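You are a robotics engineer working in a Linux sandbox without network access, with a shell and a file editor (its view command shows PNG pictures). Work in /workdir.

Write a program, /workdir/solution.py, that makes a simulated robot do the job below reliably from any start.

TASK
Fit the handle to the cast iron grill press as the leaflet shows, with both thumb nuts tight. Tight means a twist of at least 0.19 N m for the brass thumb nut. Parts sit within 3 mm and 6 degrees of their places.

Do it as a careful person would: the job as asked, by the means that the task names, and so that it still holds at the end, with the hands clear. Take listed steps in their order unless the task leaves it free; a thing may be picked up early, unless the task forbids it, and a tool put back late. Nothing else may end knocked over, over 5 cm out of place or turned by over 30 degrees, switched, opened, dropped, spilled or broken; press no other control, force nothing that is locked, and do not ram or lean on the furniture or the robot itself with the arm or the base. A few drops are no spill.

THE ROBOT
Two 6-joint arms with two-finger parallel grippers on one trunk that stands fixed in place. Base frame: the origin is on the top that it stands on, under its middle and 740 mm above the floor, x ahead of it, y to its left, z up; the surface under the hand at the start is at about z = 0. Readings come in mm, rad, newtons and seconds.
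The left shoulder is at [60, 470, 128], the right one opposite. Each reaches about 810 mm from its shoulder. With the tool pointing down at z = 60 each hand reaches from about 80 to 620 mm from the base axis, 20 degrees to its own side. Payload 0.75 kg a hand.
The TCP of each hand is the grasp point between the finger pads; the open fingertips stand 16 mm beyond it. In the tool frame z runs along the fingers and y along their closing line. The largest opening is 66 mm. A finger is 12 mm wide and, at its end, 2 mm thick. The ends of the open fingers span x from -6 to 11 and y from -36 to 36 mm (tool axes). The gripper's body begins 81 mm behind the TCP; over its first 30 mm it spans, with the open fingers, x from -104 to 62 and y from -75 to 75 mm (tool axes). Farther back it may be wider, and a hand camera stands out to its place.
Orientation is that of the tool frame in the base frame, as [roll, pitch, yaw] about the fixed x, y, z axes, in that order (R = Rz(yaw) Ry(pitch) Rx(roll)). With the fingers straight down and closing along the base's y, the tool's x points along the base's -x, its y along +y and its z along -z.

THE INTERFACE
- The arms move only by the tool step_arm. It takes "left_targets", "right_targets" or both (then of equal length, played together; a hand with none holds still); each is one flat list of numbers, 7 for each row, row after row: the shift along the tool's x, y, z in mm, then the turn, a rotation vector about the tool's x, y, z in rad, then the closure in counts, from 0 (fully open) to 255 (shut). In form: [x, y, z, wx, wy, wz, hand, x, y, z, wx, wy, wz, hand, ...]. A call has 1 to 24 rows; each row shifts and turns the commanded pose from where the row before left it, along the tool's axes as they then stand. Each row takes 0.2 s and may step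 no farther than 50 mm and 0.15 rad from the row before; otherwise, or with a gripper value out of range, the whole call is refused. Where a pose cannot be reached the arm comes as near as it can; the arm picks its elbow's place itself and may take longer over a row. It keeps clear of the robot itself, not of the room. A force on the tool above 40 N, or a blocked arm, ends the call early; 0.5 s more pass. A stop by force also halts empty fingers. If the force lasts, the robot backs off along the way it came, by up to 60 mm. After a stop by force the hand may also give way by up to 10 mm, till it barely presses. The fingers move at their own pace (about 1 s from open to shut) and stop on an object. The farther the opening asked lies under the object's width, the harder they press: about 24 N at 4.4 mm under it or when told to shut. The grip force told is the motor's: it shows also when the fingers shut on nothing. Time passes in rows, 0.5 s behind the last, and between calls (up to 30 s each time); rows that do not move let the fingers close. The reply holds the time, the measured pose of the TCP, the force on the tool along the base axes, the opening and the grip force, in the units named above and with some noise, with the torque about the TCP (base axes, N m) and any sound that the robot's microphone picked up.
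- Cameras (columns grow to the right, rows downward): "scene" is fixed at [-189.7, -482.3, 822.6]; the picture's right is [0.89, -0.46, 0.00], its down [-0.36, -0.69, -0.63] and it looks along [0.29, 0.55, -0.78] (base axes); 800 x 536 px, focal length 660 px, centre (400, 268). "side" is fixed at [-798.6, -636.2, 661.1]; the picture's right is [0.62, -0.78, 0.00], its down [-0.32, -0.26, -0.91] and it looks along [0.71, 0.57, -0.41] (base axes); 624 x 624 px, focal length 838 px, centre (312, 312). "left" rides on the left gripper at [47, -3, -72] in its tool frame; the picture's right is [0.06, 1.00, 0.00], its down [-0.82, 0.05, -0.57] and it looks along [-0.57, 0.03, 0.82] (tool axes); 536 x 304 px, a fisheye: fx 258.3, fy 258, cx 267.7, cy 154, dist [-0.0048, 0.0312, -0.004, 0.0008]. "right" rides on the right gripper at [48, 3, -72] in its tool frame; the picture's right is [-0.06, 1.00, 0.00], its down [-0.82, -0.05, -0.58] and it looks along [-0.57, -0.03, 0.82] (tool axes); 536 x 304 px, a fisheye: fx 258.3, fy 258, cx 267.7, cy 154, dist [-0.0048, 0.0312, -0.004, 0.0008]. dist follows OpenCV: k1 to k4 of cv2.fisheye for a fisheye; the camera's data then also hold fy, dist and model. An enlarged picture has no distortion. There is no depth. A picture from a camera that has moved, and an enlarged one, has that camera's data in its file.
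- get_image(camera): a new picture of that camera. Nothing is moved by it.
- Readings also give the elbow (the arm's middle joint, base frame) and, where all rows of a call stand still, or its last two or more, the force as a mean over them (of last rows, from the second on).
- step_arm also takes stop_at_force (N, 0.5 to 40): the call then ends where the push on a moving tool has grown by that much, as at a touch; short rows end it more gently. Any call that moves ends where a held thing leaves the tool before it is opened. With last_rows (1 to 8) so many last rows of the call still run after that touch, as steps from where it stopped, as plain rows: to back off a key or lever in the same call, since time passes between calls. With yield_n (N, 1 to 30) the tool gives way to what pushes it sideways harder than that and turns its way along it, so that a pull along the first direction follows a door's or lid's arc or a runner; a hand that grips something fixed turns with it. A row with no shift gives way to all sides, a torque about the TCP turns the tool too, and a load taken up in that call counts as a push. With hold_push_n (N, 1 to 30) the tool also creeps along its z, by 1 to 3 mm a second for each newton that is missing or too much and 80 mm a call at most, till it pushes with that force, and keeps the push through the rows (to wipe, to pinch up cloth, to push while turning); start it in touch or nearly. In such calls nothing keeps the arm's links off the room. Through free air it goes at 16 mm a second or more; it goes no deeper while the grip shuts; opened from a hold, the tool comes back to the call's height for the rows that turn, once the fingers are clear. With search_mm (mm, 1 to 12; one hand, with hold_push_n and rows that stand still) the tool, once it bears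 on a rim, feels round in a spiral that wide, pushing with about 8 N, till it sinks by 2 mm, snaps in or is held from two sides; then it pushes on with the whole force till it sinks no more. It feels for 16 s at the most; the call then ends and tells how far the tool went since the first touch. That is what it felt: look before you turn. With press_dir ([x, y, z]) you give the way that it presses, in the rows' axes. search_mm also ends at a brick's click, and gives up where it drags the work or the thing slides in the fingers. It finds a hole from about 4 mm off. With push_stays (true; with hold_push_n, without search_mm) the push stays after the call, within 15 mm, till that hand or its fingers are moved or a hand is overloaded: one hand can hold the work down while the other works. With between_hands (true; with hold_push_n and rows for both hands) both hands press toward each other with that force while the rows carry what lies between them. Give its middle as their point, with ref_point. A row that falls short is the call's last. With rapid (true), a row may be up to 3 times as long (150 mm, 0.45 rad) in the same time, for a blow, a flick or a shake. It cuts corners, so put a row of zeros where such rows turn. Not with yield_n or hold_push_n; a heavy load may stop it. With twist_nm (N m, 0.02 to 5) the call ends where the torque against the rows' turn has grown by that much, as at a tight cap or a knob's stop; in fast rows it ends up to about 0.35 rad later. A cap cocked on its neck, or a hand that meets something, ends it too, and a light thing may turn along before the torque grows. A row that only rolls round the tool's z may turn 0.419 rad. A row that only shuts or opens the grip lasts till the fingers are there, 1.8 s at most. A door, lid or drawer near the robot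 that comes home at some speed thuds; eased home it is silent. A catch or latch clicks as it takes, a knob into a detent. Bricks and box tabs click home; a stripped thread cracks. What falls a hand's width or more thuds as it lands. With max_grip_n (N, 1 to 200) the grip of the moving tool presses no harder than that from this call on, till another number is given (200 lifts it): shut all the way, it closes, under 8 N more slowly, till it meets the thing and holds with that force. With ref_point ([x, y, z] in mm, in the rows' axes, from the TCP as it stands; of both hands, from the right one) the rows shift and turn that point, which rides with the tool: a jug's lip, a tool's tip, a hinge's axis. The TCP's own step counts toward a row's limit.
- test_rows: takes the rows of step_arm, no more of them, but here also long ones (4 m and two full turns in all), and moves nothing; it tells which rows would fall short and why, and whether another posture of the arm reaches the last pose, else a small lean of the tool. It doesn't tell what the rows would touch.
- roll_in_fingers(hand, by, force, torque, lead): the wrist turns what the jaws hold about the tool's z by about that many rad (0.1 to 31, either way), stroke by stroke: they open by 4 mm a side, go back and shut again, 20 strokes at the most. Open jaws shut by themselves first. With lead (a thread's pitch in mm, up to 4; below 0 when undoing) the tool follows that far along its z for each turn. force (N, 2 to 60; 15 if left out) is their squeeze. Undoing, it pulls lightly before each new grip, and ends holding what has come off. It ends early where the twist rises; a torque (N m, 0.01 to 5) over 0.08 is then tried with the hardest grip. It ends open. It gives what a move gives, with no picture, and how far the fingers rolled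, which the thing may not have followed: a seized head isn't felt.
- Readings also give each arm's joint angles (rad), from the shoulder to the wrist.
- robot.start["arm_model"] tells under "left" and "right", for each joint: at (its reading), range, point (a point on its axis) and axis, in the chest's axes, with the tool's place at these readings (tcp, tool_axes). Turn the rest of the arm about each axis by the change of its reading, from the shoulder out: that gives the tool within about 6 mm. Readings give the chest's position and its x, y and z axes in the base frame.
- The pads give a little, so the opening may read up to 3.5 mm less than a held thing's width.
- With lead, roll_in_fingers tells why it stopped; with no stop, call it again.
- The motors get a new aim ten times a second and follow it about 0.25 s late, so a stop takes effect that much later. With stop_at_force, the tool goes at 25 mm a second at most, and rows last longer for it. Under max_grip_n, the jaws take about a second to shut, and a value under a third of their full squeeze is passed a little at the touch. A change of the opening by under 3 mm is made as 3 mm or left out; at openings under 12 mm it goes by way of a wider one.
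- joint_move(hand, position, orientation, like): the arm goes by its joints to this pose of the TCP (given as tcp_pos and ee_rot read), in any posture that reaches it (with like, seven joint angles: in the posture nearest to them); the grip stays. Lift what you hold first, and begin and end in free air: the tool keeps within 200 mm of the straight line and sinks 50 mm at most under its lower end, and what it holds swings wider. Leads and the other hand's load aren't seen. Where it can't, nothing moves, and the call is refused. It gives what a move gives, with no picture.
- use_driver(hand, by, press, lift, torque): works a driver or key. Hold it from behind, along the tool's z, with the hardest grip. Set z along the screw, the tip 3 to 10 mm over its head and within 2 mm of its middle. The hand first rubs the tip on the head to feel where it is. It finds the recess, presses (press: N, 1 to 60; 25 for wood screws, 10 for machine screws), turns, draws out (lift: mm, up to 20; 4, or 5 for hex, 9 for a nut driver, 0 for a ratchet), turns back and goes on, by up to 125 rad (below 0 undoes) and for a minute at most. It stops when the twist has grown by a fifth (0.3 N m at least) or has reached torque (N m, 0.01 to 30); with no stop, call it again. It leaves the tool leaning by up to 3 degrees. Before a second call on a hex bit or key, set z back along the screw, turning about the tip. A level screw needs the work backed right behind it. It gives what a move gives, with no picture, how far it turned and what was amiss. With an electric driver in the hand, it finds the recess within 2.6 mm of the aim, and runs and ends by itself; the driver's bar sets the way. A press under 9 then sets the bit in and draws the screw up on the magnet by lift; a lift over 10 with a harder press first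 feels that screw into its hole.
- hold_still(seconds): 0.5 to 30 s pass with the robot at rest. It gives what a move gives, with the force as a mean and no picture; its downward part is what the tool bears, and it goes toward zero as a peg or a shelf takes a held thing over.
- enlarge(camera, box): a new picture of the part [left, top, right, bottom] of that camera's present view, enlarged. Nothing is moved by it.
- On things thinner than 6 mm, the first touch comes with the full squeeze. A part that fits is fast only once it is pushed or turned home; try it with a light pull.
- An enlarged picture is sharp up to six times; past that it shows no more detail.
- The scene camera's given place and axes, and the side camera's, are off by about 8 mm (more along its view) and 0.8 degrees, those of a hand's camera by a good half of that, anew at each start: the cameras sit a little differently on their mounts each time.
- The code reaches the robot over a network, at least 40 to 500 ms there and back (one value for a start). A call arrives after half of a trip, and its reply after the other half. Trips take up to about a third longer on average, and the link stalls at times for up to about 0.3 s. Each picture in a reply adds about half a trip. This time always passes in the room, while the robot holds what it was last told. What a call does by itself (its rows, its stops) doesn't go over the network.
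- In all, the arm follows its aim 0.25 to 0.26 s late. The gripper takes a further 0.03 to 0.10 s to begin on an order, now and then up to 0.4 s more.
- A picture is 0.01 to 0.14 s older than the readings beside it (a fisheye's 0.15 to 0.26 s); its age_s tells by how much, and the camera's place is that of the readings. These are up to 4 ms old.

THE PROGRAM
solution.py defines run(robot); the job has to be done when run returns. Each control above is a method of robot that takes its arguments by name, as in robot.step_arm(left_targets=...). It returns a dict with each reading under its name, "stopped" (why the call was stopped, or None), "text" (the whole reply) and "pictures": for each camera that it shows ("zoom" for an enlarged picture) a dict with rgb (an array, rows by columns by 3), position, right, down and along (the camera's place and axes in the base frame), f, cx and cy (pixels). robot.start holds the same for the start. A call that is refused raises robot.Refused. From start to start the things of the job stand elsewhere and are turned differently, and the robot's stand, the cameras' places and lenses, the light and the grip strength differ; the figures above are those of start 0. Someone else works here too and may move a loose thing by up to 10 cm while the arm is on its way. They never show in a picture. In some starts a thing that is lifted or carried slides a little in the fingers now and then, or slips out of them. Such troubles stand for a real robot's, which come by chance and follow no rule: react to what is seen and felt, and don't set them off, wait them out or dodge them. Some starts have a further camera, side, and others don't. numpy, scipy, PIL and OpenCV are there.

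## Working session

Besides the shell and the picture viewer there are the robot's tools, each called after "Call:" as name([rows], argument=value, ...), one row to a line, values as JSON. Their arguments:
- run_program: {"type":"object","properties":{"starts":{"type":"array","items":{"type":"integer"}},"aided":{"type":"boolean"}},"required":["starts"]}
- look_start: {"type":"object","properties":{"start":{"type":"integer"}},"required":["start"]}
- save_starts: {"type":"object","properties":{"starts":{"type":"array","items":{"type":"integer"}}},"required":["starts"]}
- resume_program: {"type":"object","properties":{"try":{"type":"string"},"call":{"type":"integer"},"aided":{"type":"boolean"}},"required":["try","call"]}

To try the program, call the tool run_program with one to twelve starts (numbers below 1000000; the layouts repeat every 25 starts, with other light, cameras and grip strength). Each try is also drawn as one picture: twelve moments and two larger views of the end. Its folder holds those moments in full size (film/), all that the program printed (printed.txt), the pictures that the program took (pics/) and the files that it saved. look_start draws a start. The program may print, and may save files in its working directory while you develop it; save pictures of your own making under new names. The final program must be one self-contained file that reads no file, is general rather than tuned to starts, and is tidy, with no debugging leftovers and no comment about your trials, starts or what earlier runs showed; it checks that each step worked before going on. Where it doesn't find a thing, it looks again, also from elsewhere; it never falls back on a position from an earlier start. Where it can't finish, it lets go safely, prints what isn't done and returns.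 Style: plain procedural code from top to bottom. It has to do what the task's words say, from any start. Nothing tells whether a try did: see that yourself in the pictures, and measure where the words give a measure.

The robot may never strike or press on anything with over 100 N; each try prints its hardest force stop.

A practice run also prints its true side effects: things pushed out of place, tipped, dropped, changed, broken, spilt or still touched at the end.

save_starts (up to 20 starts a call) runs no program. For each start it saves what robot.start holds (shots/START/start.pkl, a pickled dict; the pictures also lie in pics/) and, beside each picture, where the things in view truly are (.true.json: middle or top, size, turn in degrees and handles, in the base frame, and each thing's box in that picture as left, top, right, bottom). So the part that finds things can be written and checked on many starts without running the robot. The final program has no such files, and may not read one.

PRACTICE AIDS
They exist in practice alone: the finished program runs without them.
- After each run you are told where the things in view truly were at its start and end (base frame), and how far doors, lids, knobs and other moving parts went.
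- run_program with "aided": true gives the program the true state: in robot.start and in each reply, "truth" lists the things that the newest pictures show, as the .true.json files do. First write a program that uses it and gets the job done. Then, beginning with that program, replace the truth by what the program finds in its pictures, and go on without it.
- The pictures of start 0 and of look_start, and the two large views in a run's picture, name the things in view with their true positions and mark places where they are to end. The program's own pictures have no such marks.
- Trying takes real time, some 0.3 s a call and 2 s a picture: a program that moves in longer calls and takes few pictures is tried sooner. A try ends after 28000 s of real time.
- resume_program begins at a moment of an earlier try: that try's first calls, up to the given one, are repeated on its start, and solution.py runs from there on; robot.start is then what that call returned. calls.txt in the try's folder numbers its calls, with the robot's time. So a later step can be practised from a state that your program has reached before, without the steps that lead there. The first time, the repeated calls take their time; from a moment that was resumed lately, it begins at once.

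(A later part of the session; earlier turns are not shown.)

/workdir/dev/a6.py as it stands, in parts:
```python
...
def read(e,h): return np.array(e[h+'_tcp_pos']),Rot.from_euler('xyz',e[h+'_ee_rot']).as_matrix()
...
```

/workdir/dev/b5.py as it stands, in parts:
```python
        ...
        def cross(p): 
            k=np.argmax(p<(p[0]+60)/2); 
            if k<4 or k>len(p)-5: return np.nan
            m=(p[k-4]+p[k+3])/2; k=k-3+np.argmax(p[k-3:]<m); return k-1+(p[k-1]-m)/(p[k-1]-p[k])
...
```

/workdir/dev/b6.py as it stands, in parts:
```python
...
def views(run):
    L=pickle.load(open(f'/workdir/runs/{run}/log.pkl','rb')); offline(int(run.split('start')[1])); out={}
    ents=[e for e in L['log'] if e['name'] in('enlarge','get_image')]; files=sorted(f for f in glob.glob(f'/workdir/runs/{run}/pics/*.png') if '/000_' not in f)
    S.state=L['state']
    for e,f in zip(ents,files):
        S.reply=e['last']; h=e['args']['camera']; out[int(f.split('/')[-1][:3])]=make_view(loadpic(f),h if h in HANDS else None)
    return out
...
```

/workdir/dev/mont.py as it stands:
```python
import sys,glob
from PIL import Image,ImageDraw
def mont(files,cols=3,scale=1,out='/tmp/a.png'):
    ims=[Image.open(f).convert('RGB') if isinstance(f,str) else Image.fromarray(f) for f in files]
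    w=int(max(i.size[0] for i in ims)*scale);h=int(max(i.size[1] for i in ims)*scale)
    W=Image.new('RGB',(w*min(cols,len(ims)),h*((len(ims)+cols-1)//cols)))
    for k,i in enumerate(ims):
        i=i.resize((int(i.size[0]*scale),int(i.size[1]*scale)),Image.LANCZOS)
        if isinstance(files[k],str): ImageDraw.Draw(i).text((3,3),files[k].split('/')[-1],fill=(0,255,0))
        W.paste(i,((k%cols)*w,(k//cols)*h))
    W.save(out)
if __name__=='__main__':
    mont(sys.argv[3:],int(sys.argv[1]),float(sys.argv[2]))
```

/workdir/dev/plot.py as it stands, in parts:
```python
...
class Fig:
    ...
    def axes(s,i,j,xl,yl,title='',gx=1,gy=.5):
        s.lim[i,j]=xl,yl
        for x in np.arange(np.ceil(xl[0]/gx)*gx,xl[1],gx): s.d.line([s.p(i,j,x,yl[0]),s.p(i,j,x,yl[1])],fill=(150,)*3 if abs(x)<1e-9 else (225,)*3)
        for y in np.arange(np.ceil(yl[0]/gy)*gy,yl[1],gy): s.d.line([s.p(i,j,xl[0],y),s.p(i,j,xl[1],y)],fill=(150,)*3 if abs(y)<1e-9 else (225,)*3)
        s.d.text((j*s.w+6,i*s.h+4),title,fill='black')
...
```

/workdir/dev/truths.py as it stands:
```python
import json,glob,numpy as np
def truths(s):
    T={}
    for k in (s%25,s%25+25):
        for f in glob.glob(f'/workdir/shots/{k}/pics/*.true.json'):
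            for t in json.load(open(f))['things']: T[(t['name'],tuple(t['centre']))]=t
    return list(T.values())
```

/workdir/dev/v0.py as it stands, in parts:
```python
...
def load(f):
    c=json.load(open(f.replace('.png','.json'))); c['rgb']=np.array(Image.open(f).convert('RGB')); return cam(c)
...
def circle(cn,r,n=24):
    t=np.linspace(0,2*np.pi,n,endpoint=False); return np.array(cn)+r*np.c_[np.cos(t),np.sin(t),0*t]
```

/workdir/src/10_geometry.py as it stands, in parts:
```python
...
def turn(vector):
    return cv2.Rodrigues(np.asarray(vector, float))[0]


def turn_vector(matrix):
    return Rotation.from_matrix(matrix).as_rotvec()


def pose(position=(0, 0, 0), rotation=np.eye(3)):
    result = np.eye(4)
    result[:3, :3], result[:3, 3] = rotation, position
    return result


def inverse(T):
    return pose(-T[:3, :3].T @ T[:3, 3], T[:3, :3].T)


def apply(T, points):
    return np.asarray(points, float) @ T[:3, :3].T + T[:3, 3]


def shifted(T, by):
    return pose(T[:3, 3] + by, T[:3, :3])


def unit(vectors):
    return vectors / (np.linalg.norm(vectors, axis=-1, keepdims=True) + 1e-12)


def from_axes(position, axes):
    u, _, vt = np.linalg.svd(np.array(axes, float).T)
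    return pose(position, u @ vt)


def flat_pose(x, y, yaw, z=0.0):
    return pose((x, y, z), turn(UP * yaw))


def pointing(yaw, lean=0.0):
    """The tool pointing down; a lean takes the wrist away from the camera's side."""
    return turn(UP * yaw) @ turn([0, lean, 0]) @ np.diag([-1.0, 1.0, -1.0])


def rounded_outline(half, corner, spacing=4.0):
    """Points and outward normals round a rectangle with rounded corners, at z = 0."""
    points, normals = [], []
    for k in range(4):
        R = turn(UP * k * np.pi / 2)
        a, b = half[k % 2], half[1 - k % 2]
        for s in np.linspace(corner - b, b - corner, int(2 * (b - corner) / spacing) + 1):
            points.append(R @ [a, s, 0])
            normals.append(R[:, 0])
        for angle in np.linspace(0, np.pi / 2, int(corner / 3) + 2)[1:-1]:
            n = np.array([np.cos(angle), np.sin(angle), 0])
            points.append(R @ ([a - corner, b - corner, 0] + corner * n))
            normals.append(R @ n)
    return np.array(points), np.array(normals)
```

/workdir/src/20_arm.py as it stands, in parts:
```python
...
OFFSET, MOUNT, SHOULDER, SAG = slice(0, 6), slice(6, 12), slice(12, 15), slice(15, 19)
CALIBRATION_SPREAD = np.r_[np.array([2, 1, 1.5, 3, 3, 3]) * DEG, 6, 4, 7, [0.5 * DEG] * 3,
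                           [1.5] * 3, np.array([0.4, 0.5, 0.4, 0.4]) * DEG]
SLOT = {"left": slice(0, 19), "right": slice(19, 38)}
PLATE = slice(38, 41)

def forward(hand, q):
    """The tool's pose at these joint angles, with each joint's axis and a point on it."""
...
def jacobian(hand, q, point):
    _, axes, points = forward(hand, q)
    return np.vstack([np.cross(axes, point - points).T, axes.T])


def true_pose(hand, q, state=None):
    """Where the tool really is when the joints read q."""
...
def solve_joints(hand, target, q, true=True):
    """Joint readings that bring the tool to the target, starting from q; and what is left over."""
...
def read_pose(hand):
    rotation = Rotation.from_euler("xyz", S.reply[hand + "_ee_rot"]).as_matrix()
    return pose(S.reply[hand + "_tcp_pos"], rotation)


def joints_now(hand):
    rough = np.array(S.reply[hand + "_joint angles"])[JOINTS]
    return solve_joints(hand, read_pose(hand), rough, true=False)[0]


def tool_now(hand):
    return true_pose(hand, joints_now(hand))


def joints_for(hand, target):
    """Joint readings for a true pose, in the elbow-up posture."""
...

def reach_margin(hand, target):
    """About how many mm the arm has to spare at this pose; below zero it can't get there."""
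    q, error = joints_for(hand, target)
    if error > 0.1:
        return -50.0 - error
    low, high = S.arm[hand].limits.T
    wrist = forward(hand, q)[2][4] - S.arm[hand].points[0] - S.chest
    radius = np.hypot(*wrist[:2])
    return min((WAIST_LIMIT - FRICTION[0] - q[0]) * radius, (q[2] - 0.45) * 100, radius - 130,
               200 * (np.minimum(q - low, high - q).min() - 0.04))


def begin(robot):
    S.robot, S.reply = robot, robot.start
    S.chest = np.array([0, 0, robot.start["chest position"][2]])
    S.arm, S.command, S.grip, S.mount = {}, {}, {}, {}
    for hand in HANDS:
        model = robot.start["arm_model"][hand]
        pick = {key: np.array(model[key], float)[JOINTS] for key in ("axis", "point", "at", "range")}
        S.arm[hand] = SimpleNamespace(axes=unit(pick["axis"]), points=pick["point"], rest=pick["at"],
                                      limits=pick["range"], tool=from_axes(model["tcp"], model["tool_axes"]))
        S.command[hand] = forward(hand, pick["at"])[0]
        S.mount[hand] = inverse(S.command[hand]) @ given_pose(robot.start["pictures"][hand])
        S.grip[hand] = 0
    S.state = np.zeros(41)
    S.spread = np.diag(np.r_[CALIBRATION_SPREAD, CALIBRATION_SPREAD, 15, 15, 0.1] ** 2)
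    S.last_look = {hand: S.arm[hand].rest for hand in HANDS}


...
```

View /tmp/a.png

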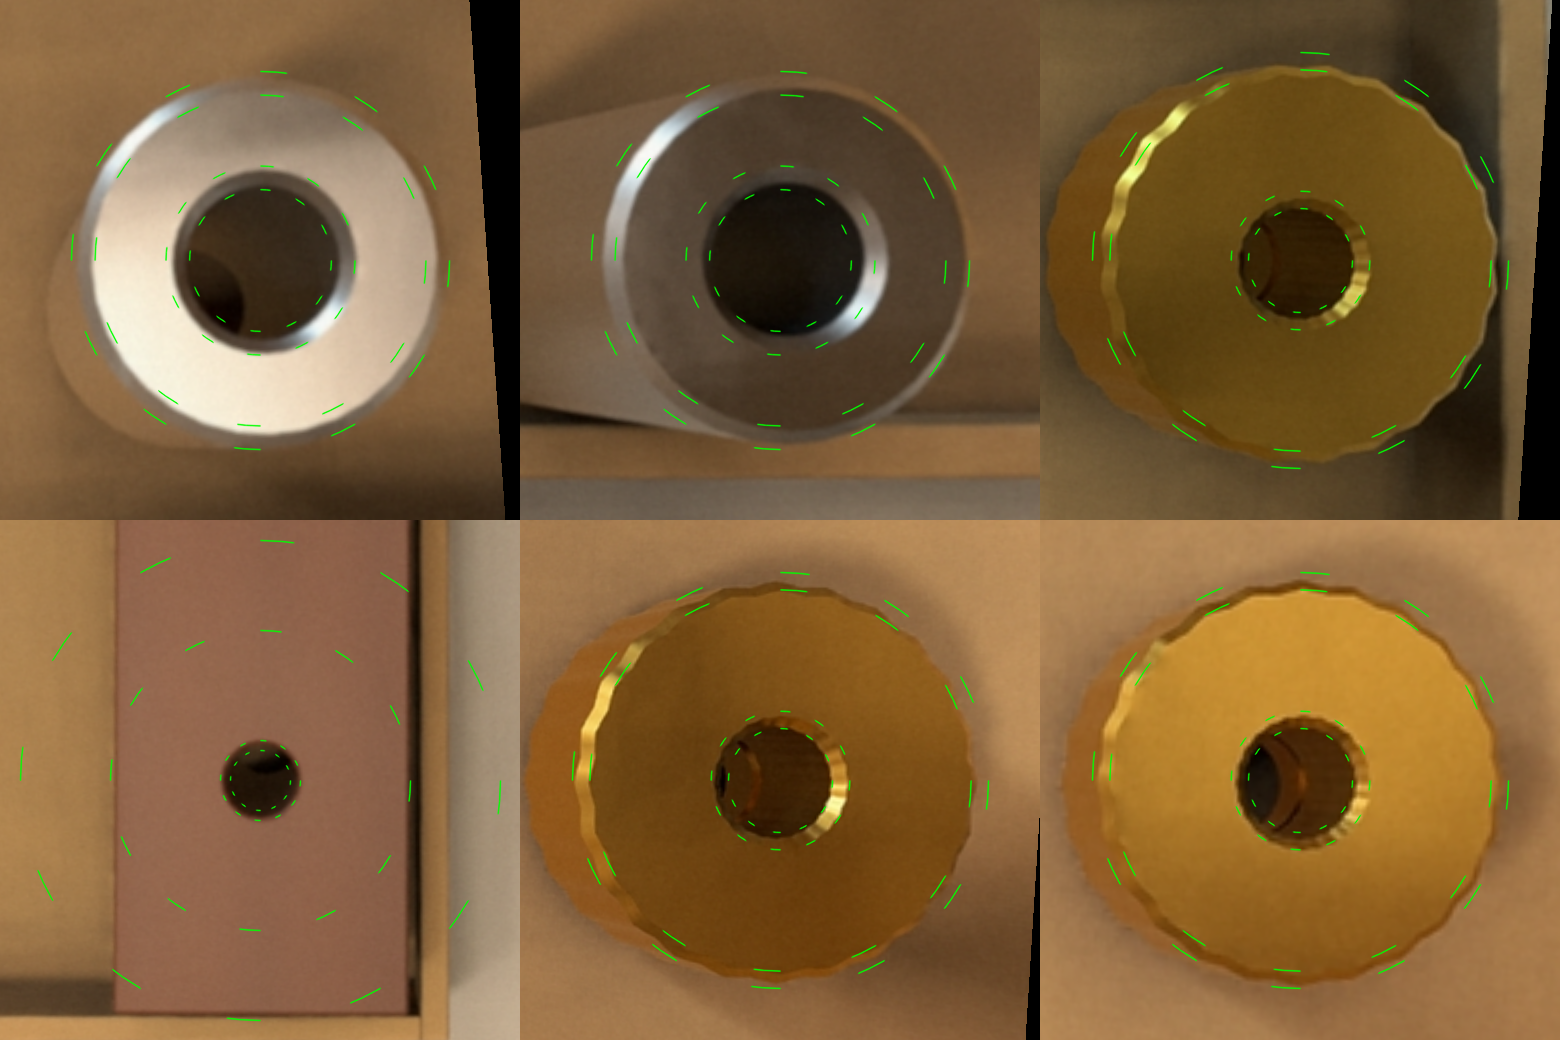

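```bash
cd /workdir && mkdir -p old && cp -r src old/src1 && cat > src/00_head.py <<'E'
"""Fit the handle to the cast iron grill press: standoffs, handle, thumb nuts.

Each hand first calibrates itself and its camera by looking at the plate. Parts are found by
their edges, measured again just before they are gripped and once more in the fingers, and
every step is checked by sight or by feel.

Lengths are in mm, angles in rad, places in the base frame. A pose is a 4 x 4 matrix. A part's
own frame has its origin in the middle of its underside and z along its holes.
"""
from itertools import product
from types import SimpleNamespace

import cv2
import numpy as np
from scipy import ndimage
from scipy.spatial.transform import Rotation

HANDS = ("left", "right")
SIDE = {"left": 1, "right": -1}
UP = np.array([0.0, 0.0, 1.0])
DEG = np.pi / 180

# Shapes: half length and width, corner radius, height, where the side wall ends below, holes along x.
PLATE = SimpleNamespace(name="plate", half=(95, 51.9), corner=13.9, top=7, skirt=0, holes=[])
STANDOFF = SimpleNamespace(name="standoff", half=(7.75, 7.75), corner=7.75, top=36, skirt=0.5, holes=[0], hand="left")
HANDLE = SimpleNamespace(name="handle", half=(72, 15), corner=0.5, top=22, skirt=0.5, holes=[-48, 48], hand="left")
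NUT = SimpleNamespace(name="nut", half=(11.5, 11.5), corner=11.5, top=15, skirt=6.5, holes=[0], hand="right")
TRAYS = {"left": SimpleNamespace(name="tray", half=(95, 85), corner=0, top=14, skirt=0, holes=[]),
         "right": SimpleNamespace(name="tray", half=(75, 85), corner=0, top=14, skirt=0, holes=[])}
BEVEL, HOLE = 0.5, 3.85
STUD_TOP, BOSS_TOP = 86.5, 12.0
TRAY_FLOOR, TRAY_WALL = 4.0, 4.0
LEAFLET_SLOPE = 60 * DEG

# The arms.
JOINTS = [0, 1, 3, 4, 5, 6]
WAIST_LIMIT = 1.335  # the robot refuses to swing an arm farther inward
# Command less reading of each joint after it has moved down, and up: friction and weight.
JOINT_LAG = np.array([[-0.30, -1.35, -1.05, -0.10, -0.18, -0.35], [0.30, -0.15, 0.03, 0.10, 0.18, 0.35]]) * DEG
JOINT_JITTER = np.array([0.08, 0.12, 0.13, 0.08, 0.12, 0.15]) * DEG
OPEN = 66.0
TRAVEL_HEIGHT = 145.0

S = SimpleNamespace()  # all that is known about the robot and the table


E
python3 - <<'E'
s=open('/workdir/src/10_geometry.py').read()
s=s[:s.index('def rounded_outline')]+'''def yaw_of(T):
    return np.arctan2(T[1, 0], T[0, 0])


def outline(half, corner, spacing):
    """Points round a rectangle with rounded corners, at z = 0, and their outward normals."""
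    points, normals = [], []
    for k in range(4):
        R = turn(UP * k * np.pi / 2)
        a, b = half[k % 2] - corner, half[1 - k % 2] - corner
        count = int(2 * b / spacing)
        for s in (np.arange(count) + 0.5) / max(count, 1):
            points.append(R @ [a + corner, b * (2 * s - 1), 0])
            normals.append(R[:, 0])
        count = round(corner * np.pi / 2 / spacing)
        for s in (np.arange(count) + 0.5) / max(count, 1):
            normal = turn(UP * s * np.pi / 2)[:, 0]
            points.append(R @ ([a, b, 0] + corner * normal))
            normals.append(R @ normal)
    return np.array(points), np.array(normals)


def rim(points, normals, z):
    """An outline at a height as edges: pairs of a point and the next one along it."""
    points = points + UP * np.reshape(z, (-1, 1))
    return np.stack([points, points + 0.1 * np.cross(UP, normals)], 1)


def line(start, end, count):
    """A straight line as edges."""
    points = np.linspace(start, end, count)
    return np.stack([points, points + 0.1 * unit(points[-1] - points[0])], 1)


'''
open('/workdir/src/10_geometry.py','w').write(s)
s=open('/workdir/src/20_arm.py').read()
s=s.replace("PLATE = slice(38, 41)","PLACE = slice(38, 41)  # the plate's x, y and yaw are estimated along with them")
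s=s.replace("np.array([2, 1, 1.5, 3, 3, 3]) * DEG, 6, 4, 7,","np.array([2, 1, 1.5, 4, 4, 3]) * DEG, 6, 4, 7,")
s=s[:s.index('def reach_margin')]+'''def waist_margin(hand, target):
    """How many mm the wrist could still swing inward at this pose."""
    c = S.state[SLOT[hand]]
    wrist = target[:3, 3] - 200 * target[:3, 2] - S.arm[hand].points[0] - c[SHOULDER]
    waist = np.arctan2(wrist[1], wrist[0]) * S.arm[hand].axes[0][2] - c[OFFSET][0]
    return (WAIST_LIMIT - JOINT_LAG[1, 0] - waist) * np.hypot(*wrist[:2])


def reachable(hand, target):
    q, error = joints_for(hand, target)
    low, high = S.arm[hand].limits.T
    wrist = forward(hand, q)[2][4] - S.arm[hand].points[0]
    return (error < 0.1 and waist_margin(hand, target) > 0 and np.hypot(*wrist[:2]) > 130
            and min(q[2], q[4]) > 0.4 and np.minimum(q - low, high - q).min() > 0.08)


# ---------------------------------------------------------------- moving

def call(name, **arguments):
    reply = getattr(S.robot, name)(**arguments)
    if "left_tcp_pos" in reply:
        S.reply = reply
    return reply


def pin(hand):
    """In free air, tell the arm where to stand outright, so that its commanded pose is known."""
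    q = joints_now(hand) + S.lag[hand].mean(0)
    q[0] = min(q[0], WAIST_LIMIT - 0.005)
    T = forward(hand, q)[0]
    try:
        call("joint_move", hand=hand, position=T[:3, 3].tolist(), like=np.insert(q, 2, 0).tolist(),
             orientation=Rotation.from_matrix(T[:3, :3]).as_euler("xyz").tolist())
        S.command[hand] = T
    except S.robot.Refused:
        pass


def send(hand, commands, **options):
    """Play commanded joint angles, a row or more for each. False if the arm stopped or fell short."""
    rows, last = [], S.command[hand]
    for q in commands:
        T = forward(hand, np.r_[min(q[0], WAIST_LIMIT), q[1:]])[0]
        way, spin = T[:3, 3] - last[:3, 3], turn_vector(last[:3, :3].T @ T[:3, :3])
        count = int(max(np.linalg.norm(way) / 48, np.linalg.norm(spin) / 0.145)) + 1
        for k in range(count):
            R = last[:3, :3] @ turn(spin * k / count)
            rows += [*(R.T @ way / count), *(spin / count), S.grip[hand]]
        last = T
    S.command[hand] = last
    for first in range(0, len(rows), 7 * 24):
        reply = call("step_arm", **{hand + "_targets": np.round(rows[first:first + 7 * 24], 7).tolist()}, **options)
        if reply["stopped"] or "out of reach" in reply["text"]:
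            S.command[hand] = read_pose(hand)
            return False
    return True


def drive(hand, path, learn=False, **options):
    """Take the joints through a path of readings, leading each by its friction, and ease off at the end.

    In free air the lag that is left teaches how much lead the joints need.
    """
    start = q = joints_now(hand)
    middle, band = S.lag[hand].mean(0), np.diff(S.lag[hand], axis=0)[0] / 2
    side, commands = np.zeros(6), []
    for after in path:
        side = np.clip(side + (after - q) / (0.05 * DEG), -1, 1)
        commands.append(after + middle + side * band)
        q = after
    if not send(hand, commands + [commands[-1], q + middle], **options):
        return False
    if learn and commands[-1][0] < WAIST_LIMIT:
        short = q - joints_now(hand)
        short = np.clip(short, -0.5 * DEG, 0.5 * DEG) * (np.abs(side) == 1) * (np.abs(q - start) > 0.05 * DEG)
        S.lag[hand] += short * (0.15 + 0.2 * np.array([side < 0, side > 0]))
        S.lag[hand] = np.clip(S.lag[hand], JOINT_LAG - 0.8 * DEG, JOINT_LAG + 0.8 * DEG)
    return True


def move(hand, *targets, pace=30.0, **options):
    """Take the tool along straight lines through true poses, pace mm a row."""
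    q = joints_now(hand)
    start, path = true_pose(hand, q), []
    for target in targets:
        first, last = q, joints_for(hand, target)[0]
        count = int(max(np.linalg.norm(target[:3, 3] - start[:3, 3]) / pace,
                        np.abs(last - first).max() / min(0.13, pace / 150))) + 1
        for s in np.arange(1, count + 1) / count:
            blend = first + s * (last - first)
            between = pose(start[:3, 3] + s * (target[:3, 3] - start[:3, 3]), true_pose(hand, blend)[:3, :3])
            q, error = solve_joints(hand, between, blend)
            q = blend if error > 0.1 else q
            path.append(q)
        start = target
    return drive(hand, path, **options)


def travel(hand, target):
    """Up, across and down to the target."""
    here = tool_now(hand)
    if here[2, 3] < TRAVEL_HEIGHT - 10:
        move(hand, shifted(here, UP * (TRAVEL_HEIGHT - here[2, 3])), pace=15)
    pin(hand)
    over = [shifted(target, UP * (TRAVEL_HEIGHT - target[2, 3]))] if target[2, 3] < TRAVEL_HEIGHT - 5 else []
    return move(hand, *over, target)


def park(hand):
    travel(hand, pose([240, SIDE[hand] * 420, 250], pointing(0)))


def set_fingers(hand, gap, rows=1, **options):
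    S.grip[hand] = int(round(255 * (1 - min(gap, OPEN) / OPEN)))
    call("step_arm", **{hand + "_targets": [0, 0, 0, 0, 0, 0, S.grip[hand]] * rows}, **options)


def finger_gap(hand):
    return S.reply[hand + "_finger_gap"]


def pose_error(hand, target, point):
    """How far a point of the tool is from where the target pose puts it, and the turn that is missing."""
    T = tool_now(hand)
    return np.r_[apply(target, point) - apply(T, point), turn_vector(target[:3, :3] @ T[:3, :3].T)]


def nudge(hand, target, point, tolerance, **options):
    """One small step toward the target, by as few joints as will do: each that moves adds jitter."""
    q = joints_now(hand)
    error = pose_error(hand, target, point) / tolerance
    J = jacobian(hand, q, apply(true_pose(hand, q), point)) / tolerance[:, None]
    best = np.inf, np.zeros(6)
    for used in map(np.array, list(product((False, True), repeat=6))[1:]):
        step = np.zeros(6)
        step[used] = np.linalg.lstsq(J[:, used], error, rcond=None)[0]
        cost = ((error - J @ step) ** 2).sum() + ((J * JOINT_JITTER)[:, used] ** 2).sum()
        if cost < best[0] and (step[0] <= 0 or q[0] + step[0] < WAIST_LIMIT - JOINT_LAG[1, 0]):
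            best = cost, step
    count = int(abs(error[2] * tolerance[2]) / 3) + 1
    return drive(hand, [q + best[1] * (k + 1) / count for k in range(count)], **options)


def tolerances(sideways, height, tilt, twist):
    return np.array([sideways, sideways, height, tilt * DEG, tilt * DEG, twist * DEG])


def settle(hand, target, point, tolerance, tries=10):
    """In free air, nudge till a point of the tool is where the target pose puts it. Tells the worst miss."""
    for attempt in range(tries + 1):
        error = pose_error(hand, target, point) / tolerance
        miss = max(np.hypot(*error[:2]), abs(error[2]), np.hypot(*error[3:5]), abs(error[5]))
        if miss < 1 + 0.1 * attempt or attempt == tries or not nudge(hand, target, point, tolerance, learn=True):
            return miss


'''
open('/workdir/src/20_arm.py','w').write(s)
E
cat > src/30_pictures.py <<'E'
# ---------------------------------------------------------------- pictures

# One finger as its camera sees it, in the tool's frame, y from the pad outward.
FINGER_TIP = np.array([[12.3, 11.4, -4], [9.0, 0, 16.3], [-1.4, 0, 16.3], [-9.5, 2.05, -4]])
FINGER_SHADOW = np.array([[11, -1, 17.5], [-2, -1.5, 16.5], [-30, 6, -55], [-30, 20, -75], [10, 100, -60],
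                          [30, 50, -35], [27, 25, -28], [17, 19, -17]])


def given_pose(picture):
    return from_axes(picture["position"], [picture["right"], picture["down"], picture["along"]])


def camera_on_tool(hand, state):
    error = state[SLOT[hand]][MOUNT]
    return pose(S.mount[hand][:3, 3] + error[:3], turn(error[3:]) @ S.mount[hand][:3, :3])


def camera_pose(view, state=None):
    if view.hand is None:
        return view.given
    state = S.state if state is None else state
    return true_pose(view.hand, view.q, state) @ camera_on_tool(view.hand, state)


def pixels(view, points):
    """Where points, given in the camera's own frame, show in the picture."""
    off = np.hypot(points[..., 0], points[..., 1])[..., None] + 1e-9
    if view.dist is None:
        size = off / np.maximum(points[..., 2:], 1e-3)
    else:
        angle = np.minimum(np.arctan2(off, points[..., 2:]), 1.6)
        size = angle * np.polyval([*view.dist[::-1], 1], angle ** 2)
    return np.clip(points[..., :2] / off * size * view.focal + view.centre, -9999, 9999)


def project(view, points):
    return pixels(view, apply(inverse(camera_pose(view)), points))


def sample(image, uv):
    """The image's values at a grid of pixels; NaN outside it."""
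    return cv2.remap(image, uv.astype(np.float32), None, cv2.INTER_LINEAR, borderValue=[np.nan] * 4)


def on_fingers(points, gap):
    """Points of one finger on both fingers."""
    return [(points + [0, gap / 2, 0]) * [1, side, 1] for side in (1, -1)]


def blank_out(view, corners):
    """Mark as unseen what lies behind a polygon given in the tool's frame."""
    border = np.linspace(corners, np.roll(corners, -1, 0), 8, axis=1).reshape(-1, 3)
    uv = pixels(view, apply(inverse(camera_on_tool(view.hand, S.state)), border))
    view.log[cv2.fillPoly(np.zeros(view.log.shape[:2], np.uint8), [uv.astype(np.int32)], 1) > 0] = np.nan


def make_view(picture, hand=None):
    view = SimpleNamespace(hand=hand, given=given_pose(picture), dist=picture.get("dist"),
                           focal=np.array([picture["f"], picture.get("fy", picture["f"])]),
                           centre=np.array([picture["cx"], picture["cy"]]) - 0.5)
    view.whole = np.log(cv2.GaussianBlur(picture["rgb"].astype(np.float32), (0, 0), 0.8) + 15)
    view.log = view.whole.copy()
    if hand:
        view.q = solve_joints(hand, view.given @ inverse(S.mount[hand]), joints_now(hand), true=False)[0]
        view.gap = finger_gap(hand)
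        for finger in on_fingers(FINGER_SHADOW, view.gap):
            blank_out(view, finger)
    return view


def take(camera):
    return make_view(call("get_image", camera=camera)["pictures"][camera], camera if camera in HANDS else None)


def take_close(hand, centre, radius):
    """An enlarged picture round a place, as far as the hand's camera sees it."""
    lens = S.lens[hand]
    seen = apply(inverse(tool_now(hand) @ camera_on_tool(hand, S.state)), centre)
    rows, columns = lens.log.shape[:2]
    half = int(np.clip(lens.focal[0] * np.arctan2(radius, np.linalg.norm(seen)), 45, rows / 2))
    u, v = np.clip(pixels(lens, seen), half, [columns - half, rows - half]).astype(int).tolist()
    reply = call("enlarge", camera=hand, box=[u - half, v - half, u + half, v + half])
    return make_view(reply["pictures"]["zoom"], hand)


def find_edges(image, uv, normals, reach, least):
    """The offsets along the normals at which the image changes most steeply, and which of them count.

    In a grey image only a rise counts, in a coloured one any change.
    """
    steps = np.arange(-reach - 3, reach + 3.1, 0.5)
    profile = sample(image, uv[:, None] + normals[:, None] * steps[:, None])
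    seen = np.isfinite(profile).reshape(len(uv), -1).all(1)
    linear = np.nan_to_num(np.exp(profile))
    slope, rise = linear[:, 6:-2] - linear[:, 2:-6], np.nan_to_num(profile[:, 8:] - profile[:, :-8])
    if image.ndim == 3:
        slope, rise = np.linalg.norm(slope, axis=2), np.linalg.norm(rise, axis=2) / np.sqrt(3)
    steps = steps[4:-4]
    peak = np.zeros(slope.shape, bool)
    peak[:, 1:-1] = (slope[:, 1:-1] >= slope[:, :-2]) & (slope[:, 1:-1] > slope[:, 2:])
    merit = np.minimum(rise, 5 * least) * (peak & (rise > least)) * np.exp(-(steps / reach) ** 2)
    k, i = np.clip(merit.argmax(1), 1, len(steps) - 2), np.arange(len(uv))
    a, b, c = slope[i, k - 1], slope[i, k], slope[i, k + 1]
    offsets = steps[k] + 0.25 * np.clip((a - c) / (a - 2 * b + c - 1e-9), -1, 1)
    return offsets, seen & (merit[i, k] > 0), seen


def fit_edges(view, image, edges, place, belief, spread, guess, reaches, least, noise=1.0):
    """Fit a model's edges to the picture, from a guess of its numbers x.

    place(x) is the model's pose in the camera's frame; belief and spread are the mean and covariance
    of x beforehand. Tells x, its new spread, and the share and count of seen points that lie on an edge.
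    """
    x, sigma = np.array(guess, float), np.sqrt(np.diag(spread))
    prior = np.linalg.inv(spread / np.outer(sigma, sigma))
    for reach in reaches:
        uv, along = pixels(view, apply(place(x), edges)).transpose(1, 0, 2)
        normals = unit(along - uv)[:, ::-1] * [-1, 1]
        offsets, found, seen = find_edges(image, uv, normals, reach, least)
        J = np.array([((pixels(view, apply(place(x + 1e-3 * d), edges[:, 0])) - uv) * normals).sum(1) / 1e-3
                      for d in np.diag(sigma)]).T
        step, width = np.zeros(len(x)), max(0.6 * noise, reach / 3)
        for softness in (3, 2, 1, 1, 1):
            weight = found / (1 + ((offsets - J @ step) / (width * softness)) ** 2) ** 2 / max(noise, width) ** 2
            information = J.T @ (J * weight[:, None]) + prior
            step = np.linalg.solve(information, J.T @ (weight * offsets) + prior @ ((belief - x) / sigma))
        x = x + step * sigma
    count = (found & (np.abs(offsets - J @ step) < 1.2 * noise)).sum()
    change = (x - belief) / sigma
    return SimpleNamespace(x=x, spread=np.linalg.inv(information) * np.outer(sigma, sigma), count=count,
                           share=count / max(seen.sum(), 1), surprise=np.sqrt(change @ prior @ change))


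def top_view(view, centre, half, step):
    """The picture laid onto a level square round the centre; rows run along x."""
    axis = np.arange(-half, half, step)
    grid = np.dstack([*np.meshgrid(axis, axis, indexing="ij"), np.zeros((len(axis),) * 2)]) + centre
    return sample(view.log, project(view, grid)), grid


def stamp(image, points, values, step):
    """At each pixel, the sum of the image's values at the points round it, each times its own value."""
    half = int(np.abs(points[:, :2]).max() / step) + 1
    kernel = np.zeros((2 * half + 1,) * 2, np.float32)
    np.add.at(kernel, tuple(np.round(points[:, :2] / step).astype(int).T + half), values)
    return cv2.filter2D(image, -1, kernel, borderType=cv2.BORDER_CONSTANT)


def search(view, shape, centre, half, step):
    """Where a shape stands on the level through the centre: scores from 0 to 1 and poses, best first.

    Its edges have to run along edges of the picture, and its holes, or the plate as a whole, to be dark.
    """
    image, grid = top_view(view, centre + UP * shape.top, half, step)
    dx, dy = (np.nan_to_num(ndimage.gaussian_filter(image, (1, 1, 0), order, truncate=2.5))
              for order in ((1, 0, 0), (0, 1, 0)))
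    power = (dx ** 2 + dy ** 2).sum(2) + 3 * 0.015 ** 2
    straight, slanted = (dx ** 2 - dy ** 2).sum(2) / power, 2 * (dx * dy).sum(2) / power
    seen = np.isfinite(image[..., 0]).astype(np.float32)
    grey = np.nan_to_num(image.mean(2))
    points, normals = outline(shape.half, shape.corner, step)
    dark, light = points - 8 * normals, points + 6 * normals
    if shape.holes:
        ring = outline((1, 1), 1, step / HOLE)[0]
        dark, light, holes = (np.vstack([ring * r + [x, 0, 0] for x in shape.holes]) for r in (1.6, 5.6, HOLE - 0.2))
        weights = np.r_[np.full(len(points), 0.6 / len(points)), np.full(len(holes), 0.4 / len(holes))]
        points, normals = np.vstack([points, holes]), np.vstack([normals] + [ring] * len(shape.holes))
    else:
        weights = np.full(len(points), 1 / len(points))
    turns = 1 if shape.corner == shape.half[0] else int(np.pi * max(shape.half) / step / 1.5)
    best, yaws = np.zeros_like(grey), np.zeros_like(grey)
    for yaw in np.arange(turns) * np.pi / turns:
        R = turn(UP * yaw).T
        angles = 2 * (np.arctan2(normals[:, 1], normals[:, 0]) + yaw)
        score = (stamp(straight, points @ R, weights * np.cos(angles), step)
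                 + stamp(slanted, points @ R, weights * np.sin(angles), step))
        if shape.name != "tray":
            outer, inner = (stamp(grey, p @ R, 1, step) / (stamp(seen, p @ R, 1, step) + 0.01) for p in (light, dark))
            score *= np.clip((outer - inner) / (0.3 if shape.holes else 0.8), 0, 1)
        yaws[score > best] = yaw
        best = np.maximum(best, score)
    peaks = np.argwhere((best == ndimage.maximum_filter(best, int(20 / step))) & (best > 0.1))
    found = [(best[i, j], flat_pose(*grid[i, j, :2], yaws[i, j], centre[2])) for i, j in peaks]
    return sorted(found, key=lambda item: -item[0])


E
cat > dev/off.py <<'E'
import glob,pickle,json,sys,types,os
import numpy as np
from PIL import Image
for f in sorted(glob.glob('/workdir/src/[0-9]*.py')): exec(compile(open(f).read(),f,'exec'))
from mont import mont
from truths import truths
np.set_printoptions(precision=2,suppress=True,linewidth=170)
def note(*a): print(*a)
def offline(s):
    begin(types.SimpleNamespace(start=pickle.load(open(f'/workdir/shots/{s}/start.pkl','rb')) if isinstance(s,int) else s))
def loadpic(f):
    c=json.load(open(f.replace('.png','.json'))); c['rgb']=np.array(Image.open(f).convert('RGB')); return c
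def views(run,final=False):
    """all pictures of a run as views, by file number; view.state is the estimate when it was taken"""
    L=pickle.load(open(f'/workdir/runs/{run}/log.pkl','rb')); st=dict(L['start'])
    st['pictures']={c:loadpic(f'/workdir/runs/{run}/pics/000_{c}.png') for c in ('left','right','scene')}; offline(st); out={}
    ents=[e for e in L['log'] if e['name'] in('enlarge','get_image')]; files=sorted((f for f in glob.glob(f'/workdir/runs/{run}/pics/*.png') if '/000_' not in f),key=lambda f:int(os.path.basename(f).split('_')[0]))
    for e,f in zip(ents,files):
        S.state=L['state'] if final else e['state']
        S.reply=e['last']; h=e['args']['camera']; p=loadpic(f); v=make_view(p,h if h in HANDS else None); v.rgb=p['rgb']; v.state=e['state']; v.file=f; v.e=e; out[int(os.path.basename(f).split('_')[0])]=v
    S.state=L['state']; S.L=L
    return out
def draw(v,T,edges,im=None,c=(0,255,0)):
    im=v.rgb.copy() if im is None else im
    for p in pixels(v,apply(T,edges[:,0])): cv2.circle(im,(int(p[0]*16),int(p[1]*16)),10,c,-1,cv2.LINE_AA,4)
    return im
def masked(v):
    im=v.rgb.copy(); m=np.isnan(v.log[...,0]); im[m]=im[m]//2+np.array([0,0,100],np.uint8); return im
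E
cat > src/40_table.py <<'E'
# ---------------------------------------------------------------- calibration and the plate

def begin(robot):
    S.robot, S.reply = robot, robot.start
    S.chest = UP * robot.start["chest position"][2]
    S.state = np.zeros(41)
    S.spread = np.diag(np.r_[CALIBRATION_SPREAD, CALIBRATION_SPREAD, 15, 15, 0.1] ** 2)
    S.arm, S.command, S.grip, S.lag, S.mount, S.lens, S.last_look = ({} for _ in range(7))
    for hand in HANDS:
        model = robot.start["arm_model"][hand]
        pick = {key: np.array(model[key], float)[JOINTS] for key in ("axis", "point", "at", "range")}
        S.arm[hand] = SimpleNamespace(axes=unit(pick["axis"]), points=pick["point"], rest=pick["at"],
                                      limits=pick["range"], tool=from_axes(model["tcp"], model["tool_axes"]))
        S.command[hand] = forward(hand, pick["at"])[0]
        S.mount[hand] = inverse(S.command[hand]) @ given_pose(robot.start["pictures"][hand])
        S.lens[hand] = make_view(robot.start["pictures"][hand])
        S.grip[hand], S.lag[hand], S.last_look[hand] = 0, JOINT_LAG.copy(), pick["at"]
    S.leaflet, S.trays, S.parts = None, {}, []
E
cat > dev/b7.py <<'E'
from off import *
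import time
V=views('011_start16',True); k=sorted(V); mont([masked(V[i]) for i in k if V[i].dist is not None][5:17],3,1)
for s in range(0,40):
    offline(s); v=make_view(S.robot.start['pictures']['scene']); t0=time.time(); f=search(v,PLATE,np.array([200,0,0]),300,3)
    t=[t for t in truths(s) if 'plate' in t['name']][0]
    print(s,round(f[0][0],2),f[0][1][:2,3]-t['centre'][:2],round((yaw_of(f[0][1])/DEG-t['yaw']+90)%180-90),[round(float(a),2) for a,T in f if np.linalg.norm(T[:2,3]-f[0][1][:2,3])>60][:1],round(time.time()-t0,1),end=' | ')
E
python3 dev/b7.py
```

```text
0 0.96 [15. 20.] -2 [0.27] 1.4 | 1 0.93 [-11.   7.] 3 [0.35] 1.4 | 2 0.98 [ 9. 17.] -1 [0.28] 1.6 | 3 0.83 [9. 2.] 1 [0.48] 1.6 | 4 0.94 [-11.  19.] 1 [0.27] 1.6 | 5 0.97 [-2. 24.] 1 [0.22] 1.6 | 6 0.73 [ 3. 13.] -1 [0.29] 1.6 | 7 0.9 [ 8. -9.] 0 [0.29] 1.5 | 8 0.93 [-5. -1.] 2 [0.29] 1.6 | 9 0.95 [24. -7.] 0 [0.26] 1.6 | 10 0.79 [ 15. -27.] 0 [0.25] 1.6 | 11 0.95 [8. 9.] -1 [0.32] 1.6 | 12 0.95 [-11.  21.] 0 [0.31] 1.6 | 13 0.88 [ 2. 11.] 1 [0.41] 1.6 | 14 0.78 [ 1. -2.] 2 [0.28] 1.6 | 15 0.98 [-9. -7.] 1 [0.32] 1.7 | 16 0.96 [ 5. -8.] 1 [0.26] 1.6 | 17 0.73 [15. 20.] -4 [0.31] 1.6 | 18 0.98 [-4. -4.] -2 [0.32] 1.6 | 19 0.98 [-3. -1.] 0 [0.54] 1.6 | 20 0.96 [  3. -20.] 1 [0.31] 1.5 | 21 0.98 [-4. 12.] 1 [0.34] 1.5 | 22 0.86 [ 24. -16.] 2 [0.3] 1.5 | 23 0.97 [ 12. -11.] 0 [0.35] 1.5 | 24 0.98 [-16. -20.] -1 [0.46] 1.4 | 25 0.98 [ -9. -10.] 1 [0.24] 1.3 | 26 0.98 [-5. 10.] 0 [0.42] 1.5 | 27 0.94 [ 6. 14.] 2 [0.28] 1.3 | 28 0.53 [ 21. -10.] 1 [0.4] 1.4 | 29 0.97 [13.  7.] 1 [0.29] 1.4 | 30 0.85 [ 7. 12.] -2 [0.4] 1.1 | 31 0.98 [-12. -32.] -1 [0.49] 1.3 | 32 0.97 [ 5. -6.] 0 [0.26] 1.3 | 33 0.87 [-2. 23.] 0 [0.39] 1.3 | 34 0.97 [ 0. 11.] 0 [0.23] 1.3 | 35 0.97 [-3. -9.] 0 [0.25] 1.4 | 36 0.92 [2. 0.] 2 [0.26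] 1.4 | 37 0.94 [ 16. -27.] 0 [0.36] 1.3 | 38 0.83 [  8. -16.] 1 [0.41] 1.1 | 39 0.96 [13. -5.] 2 [0.24] 1.0 | 
```

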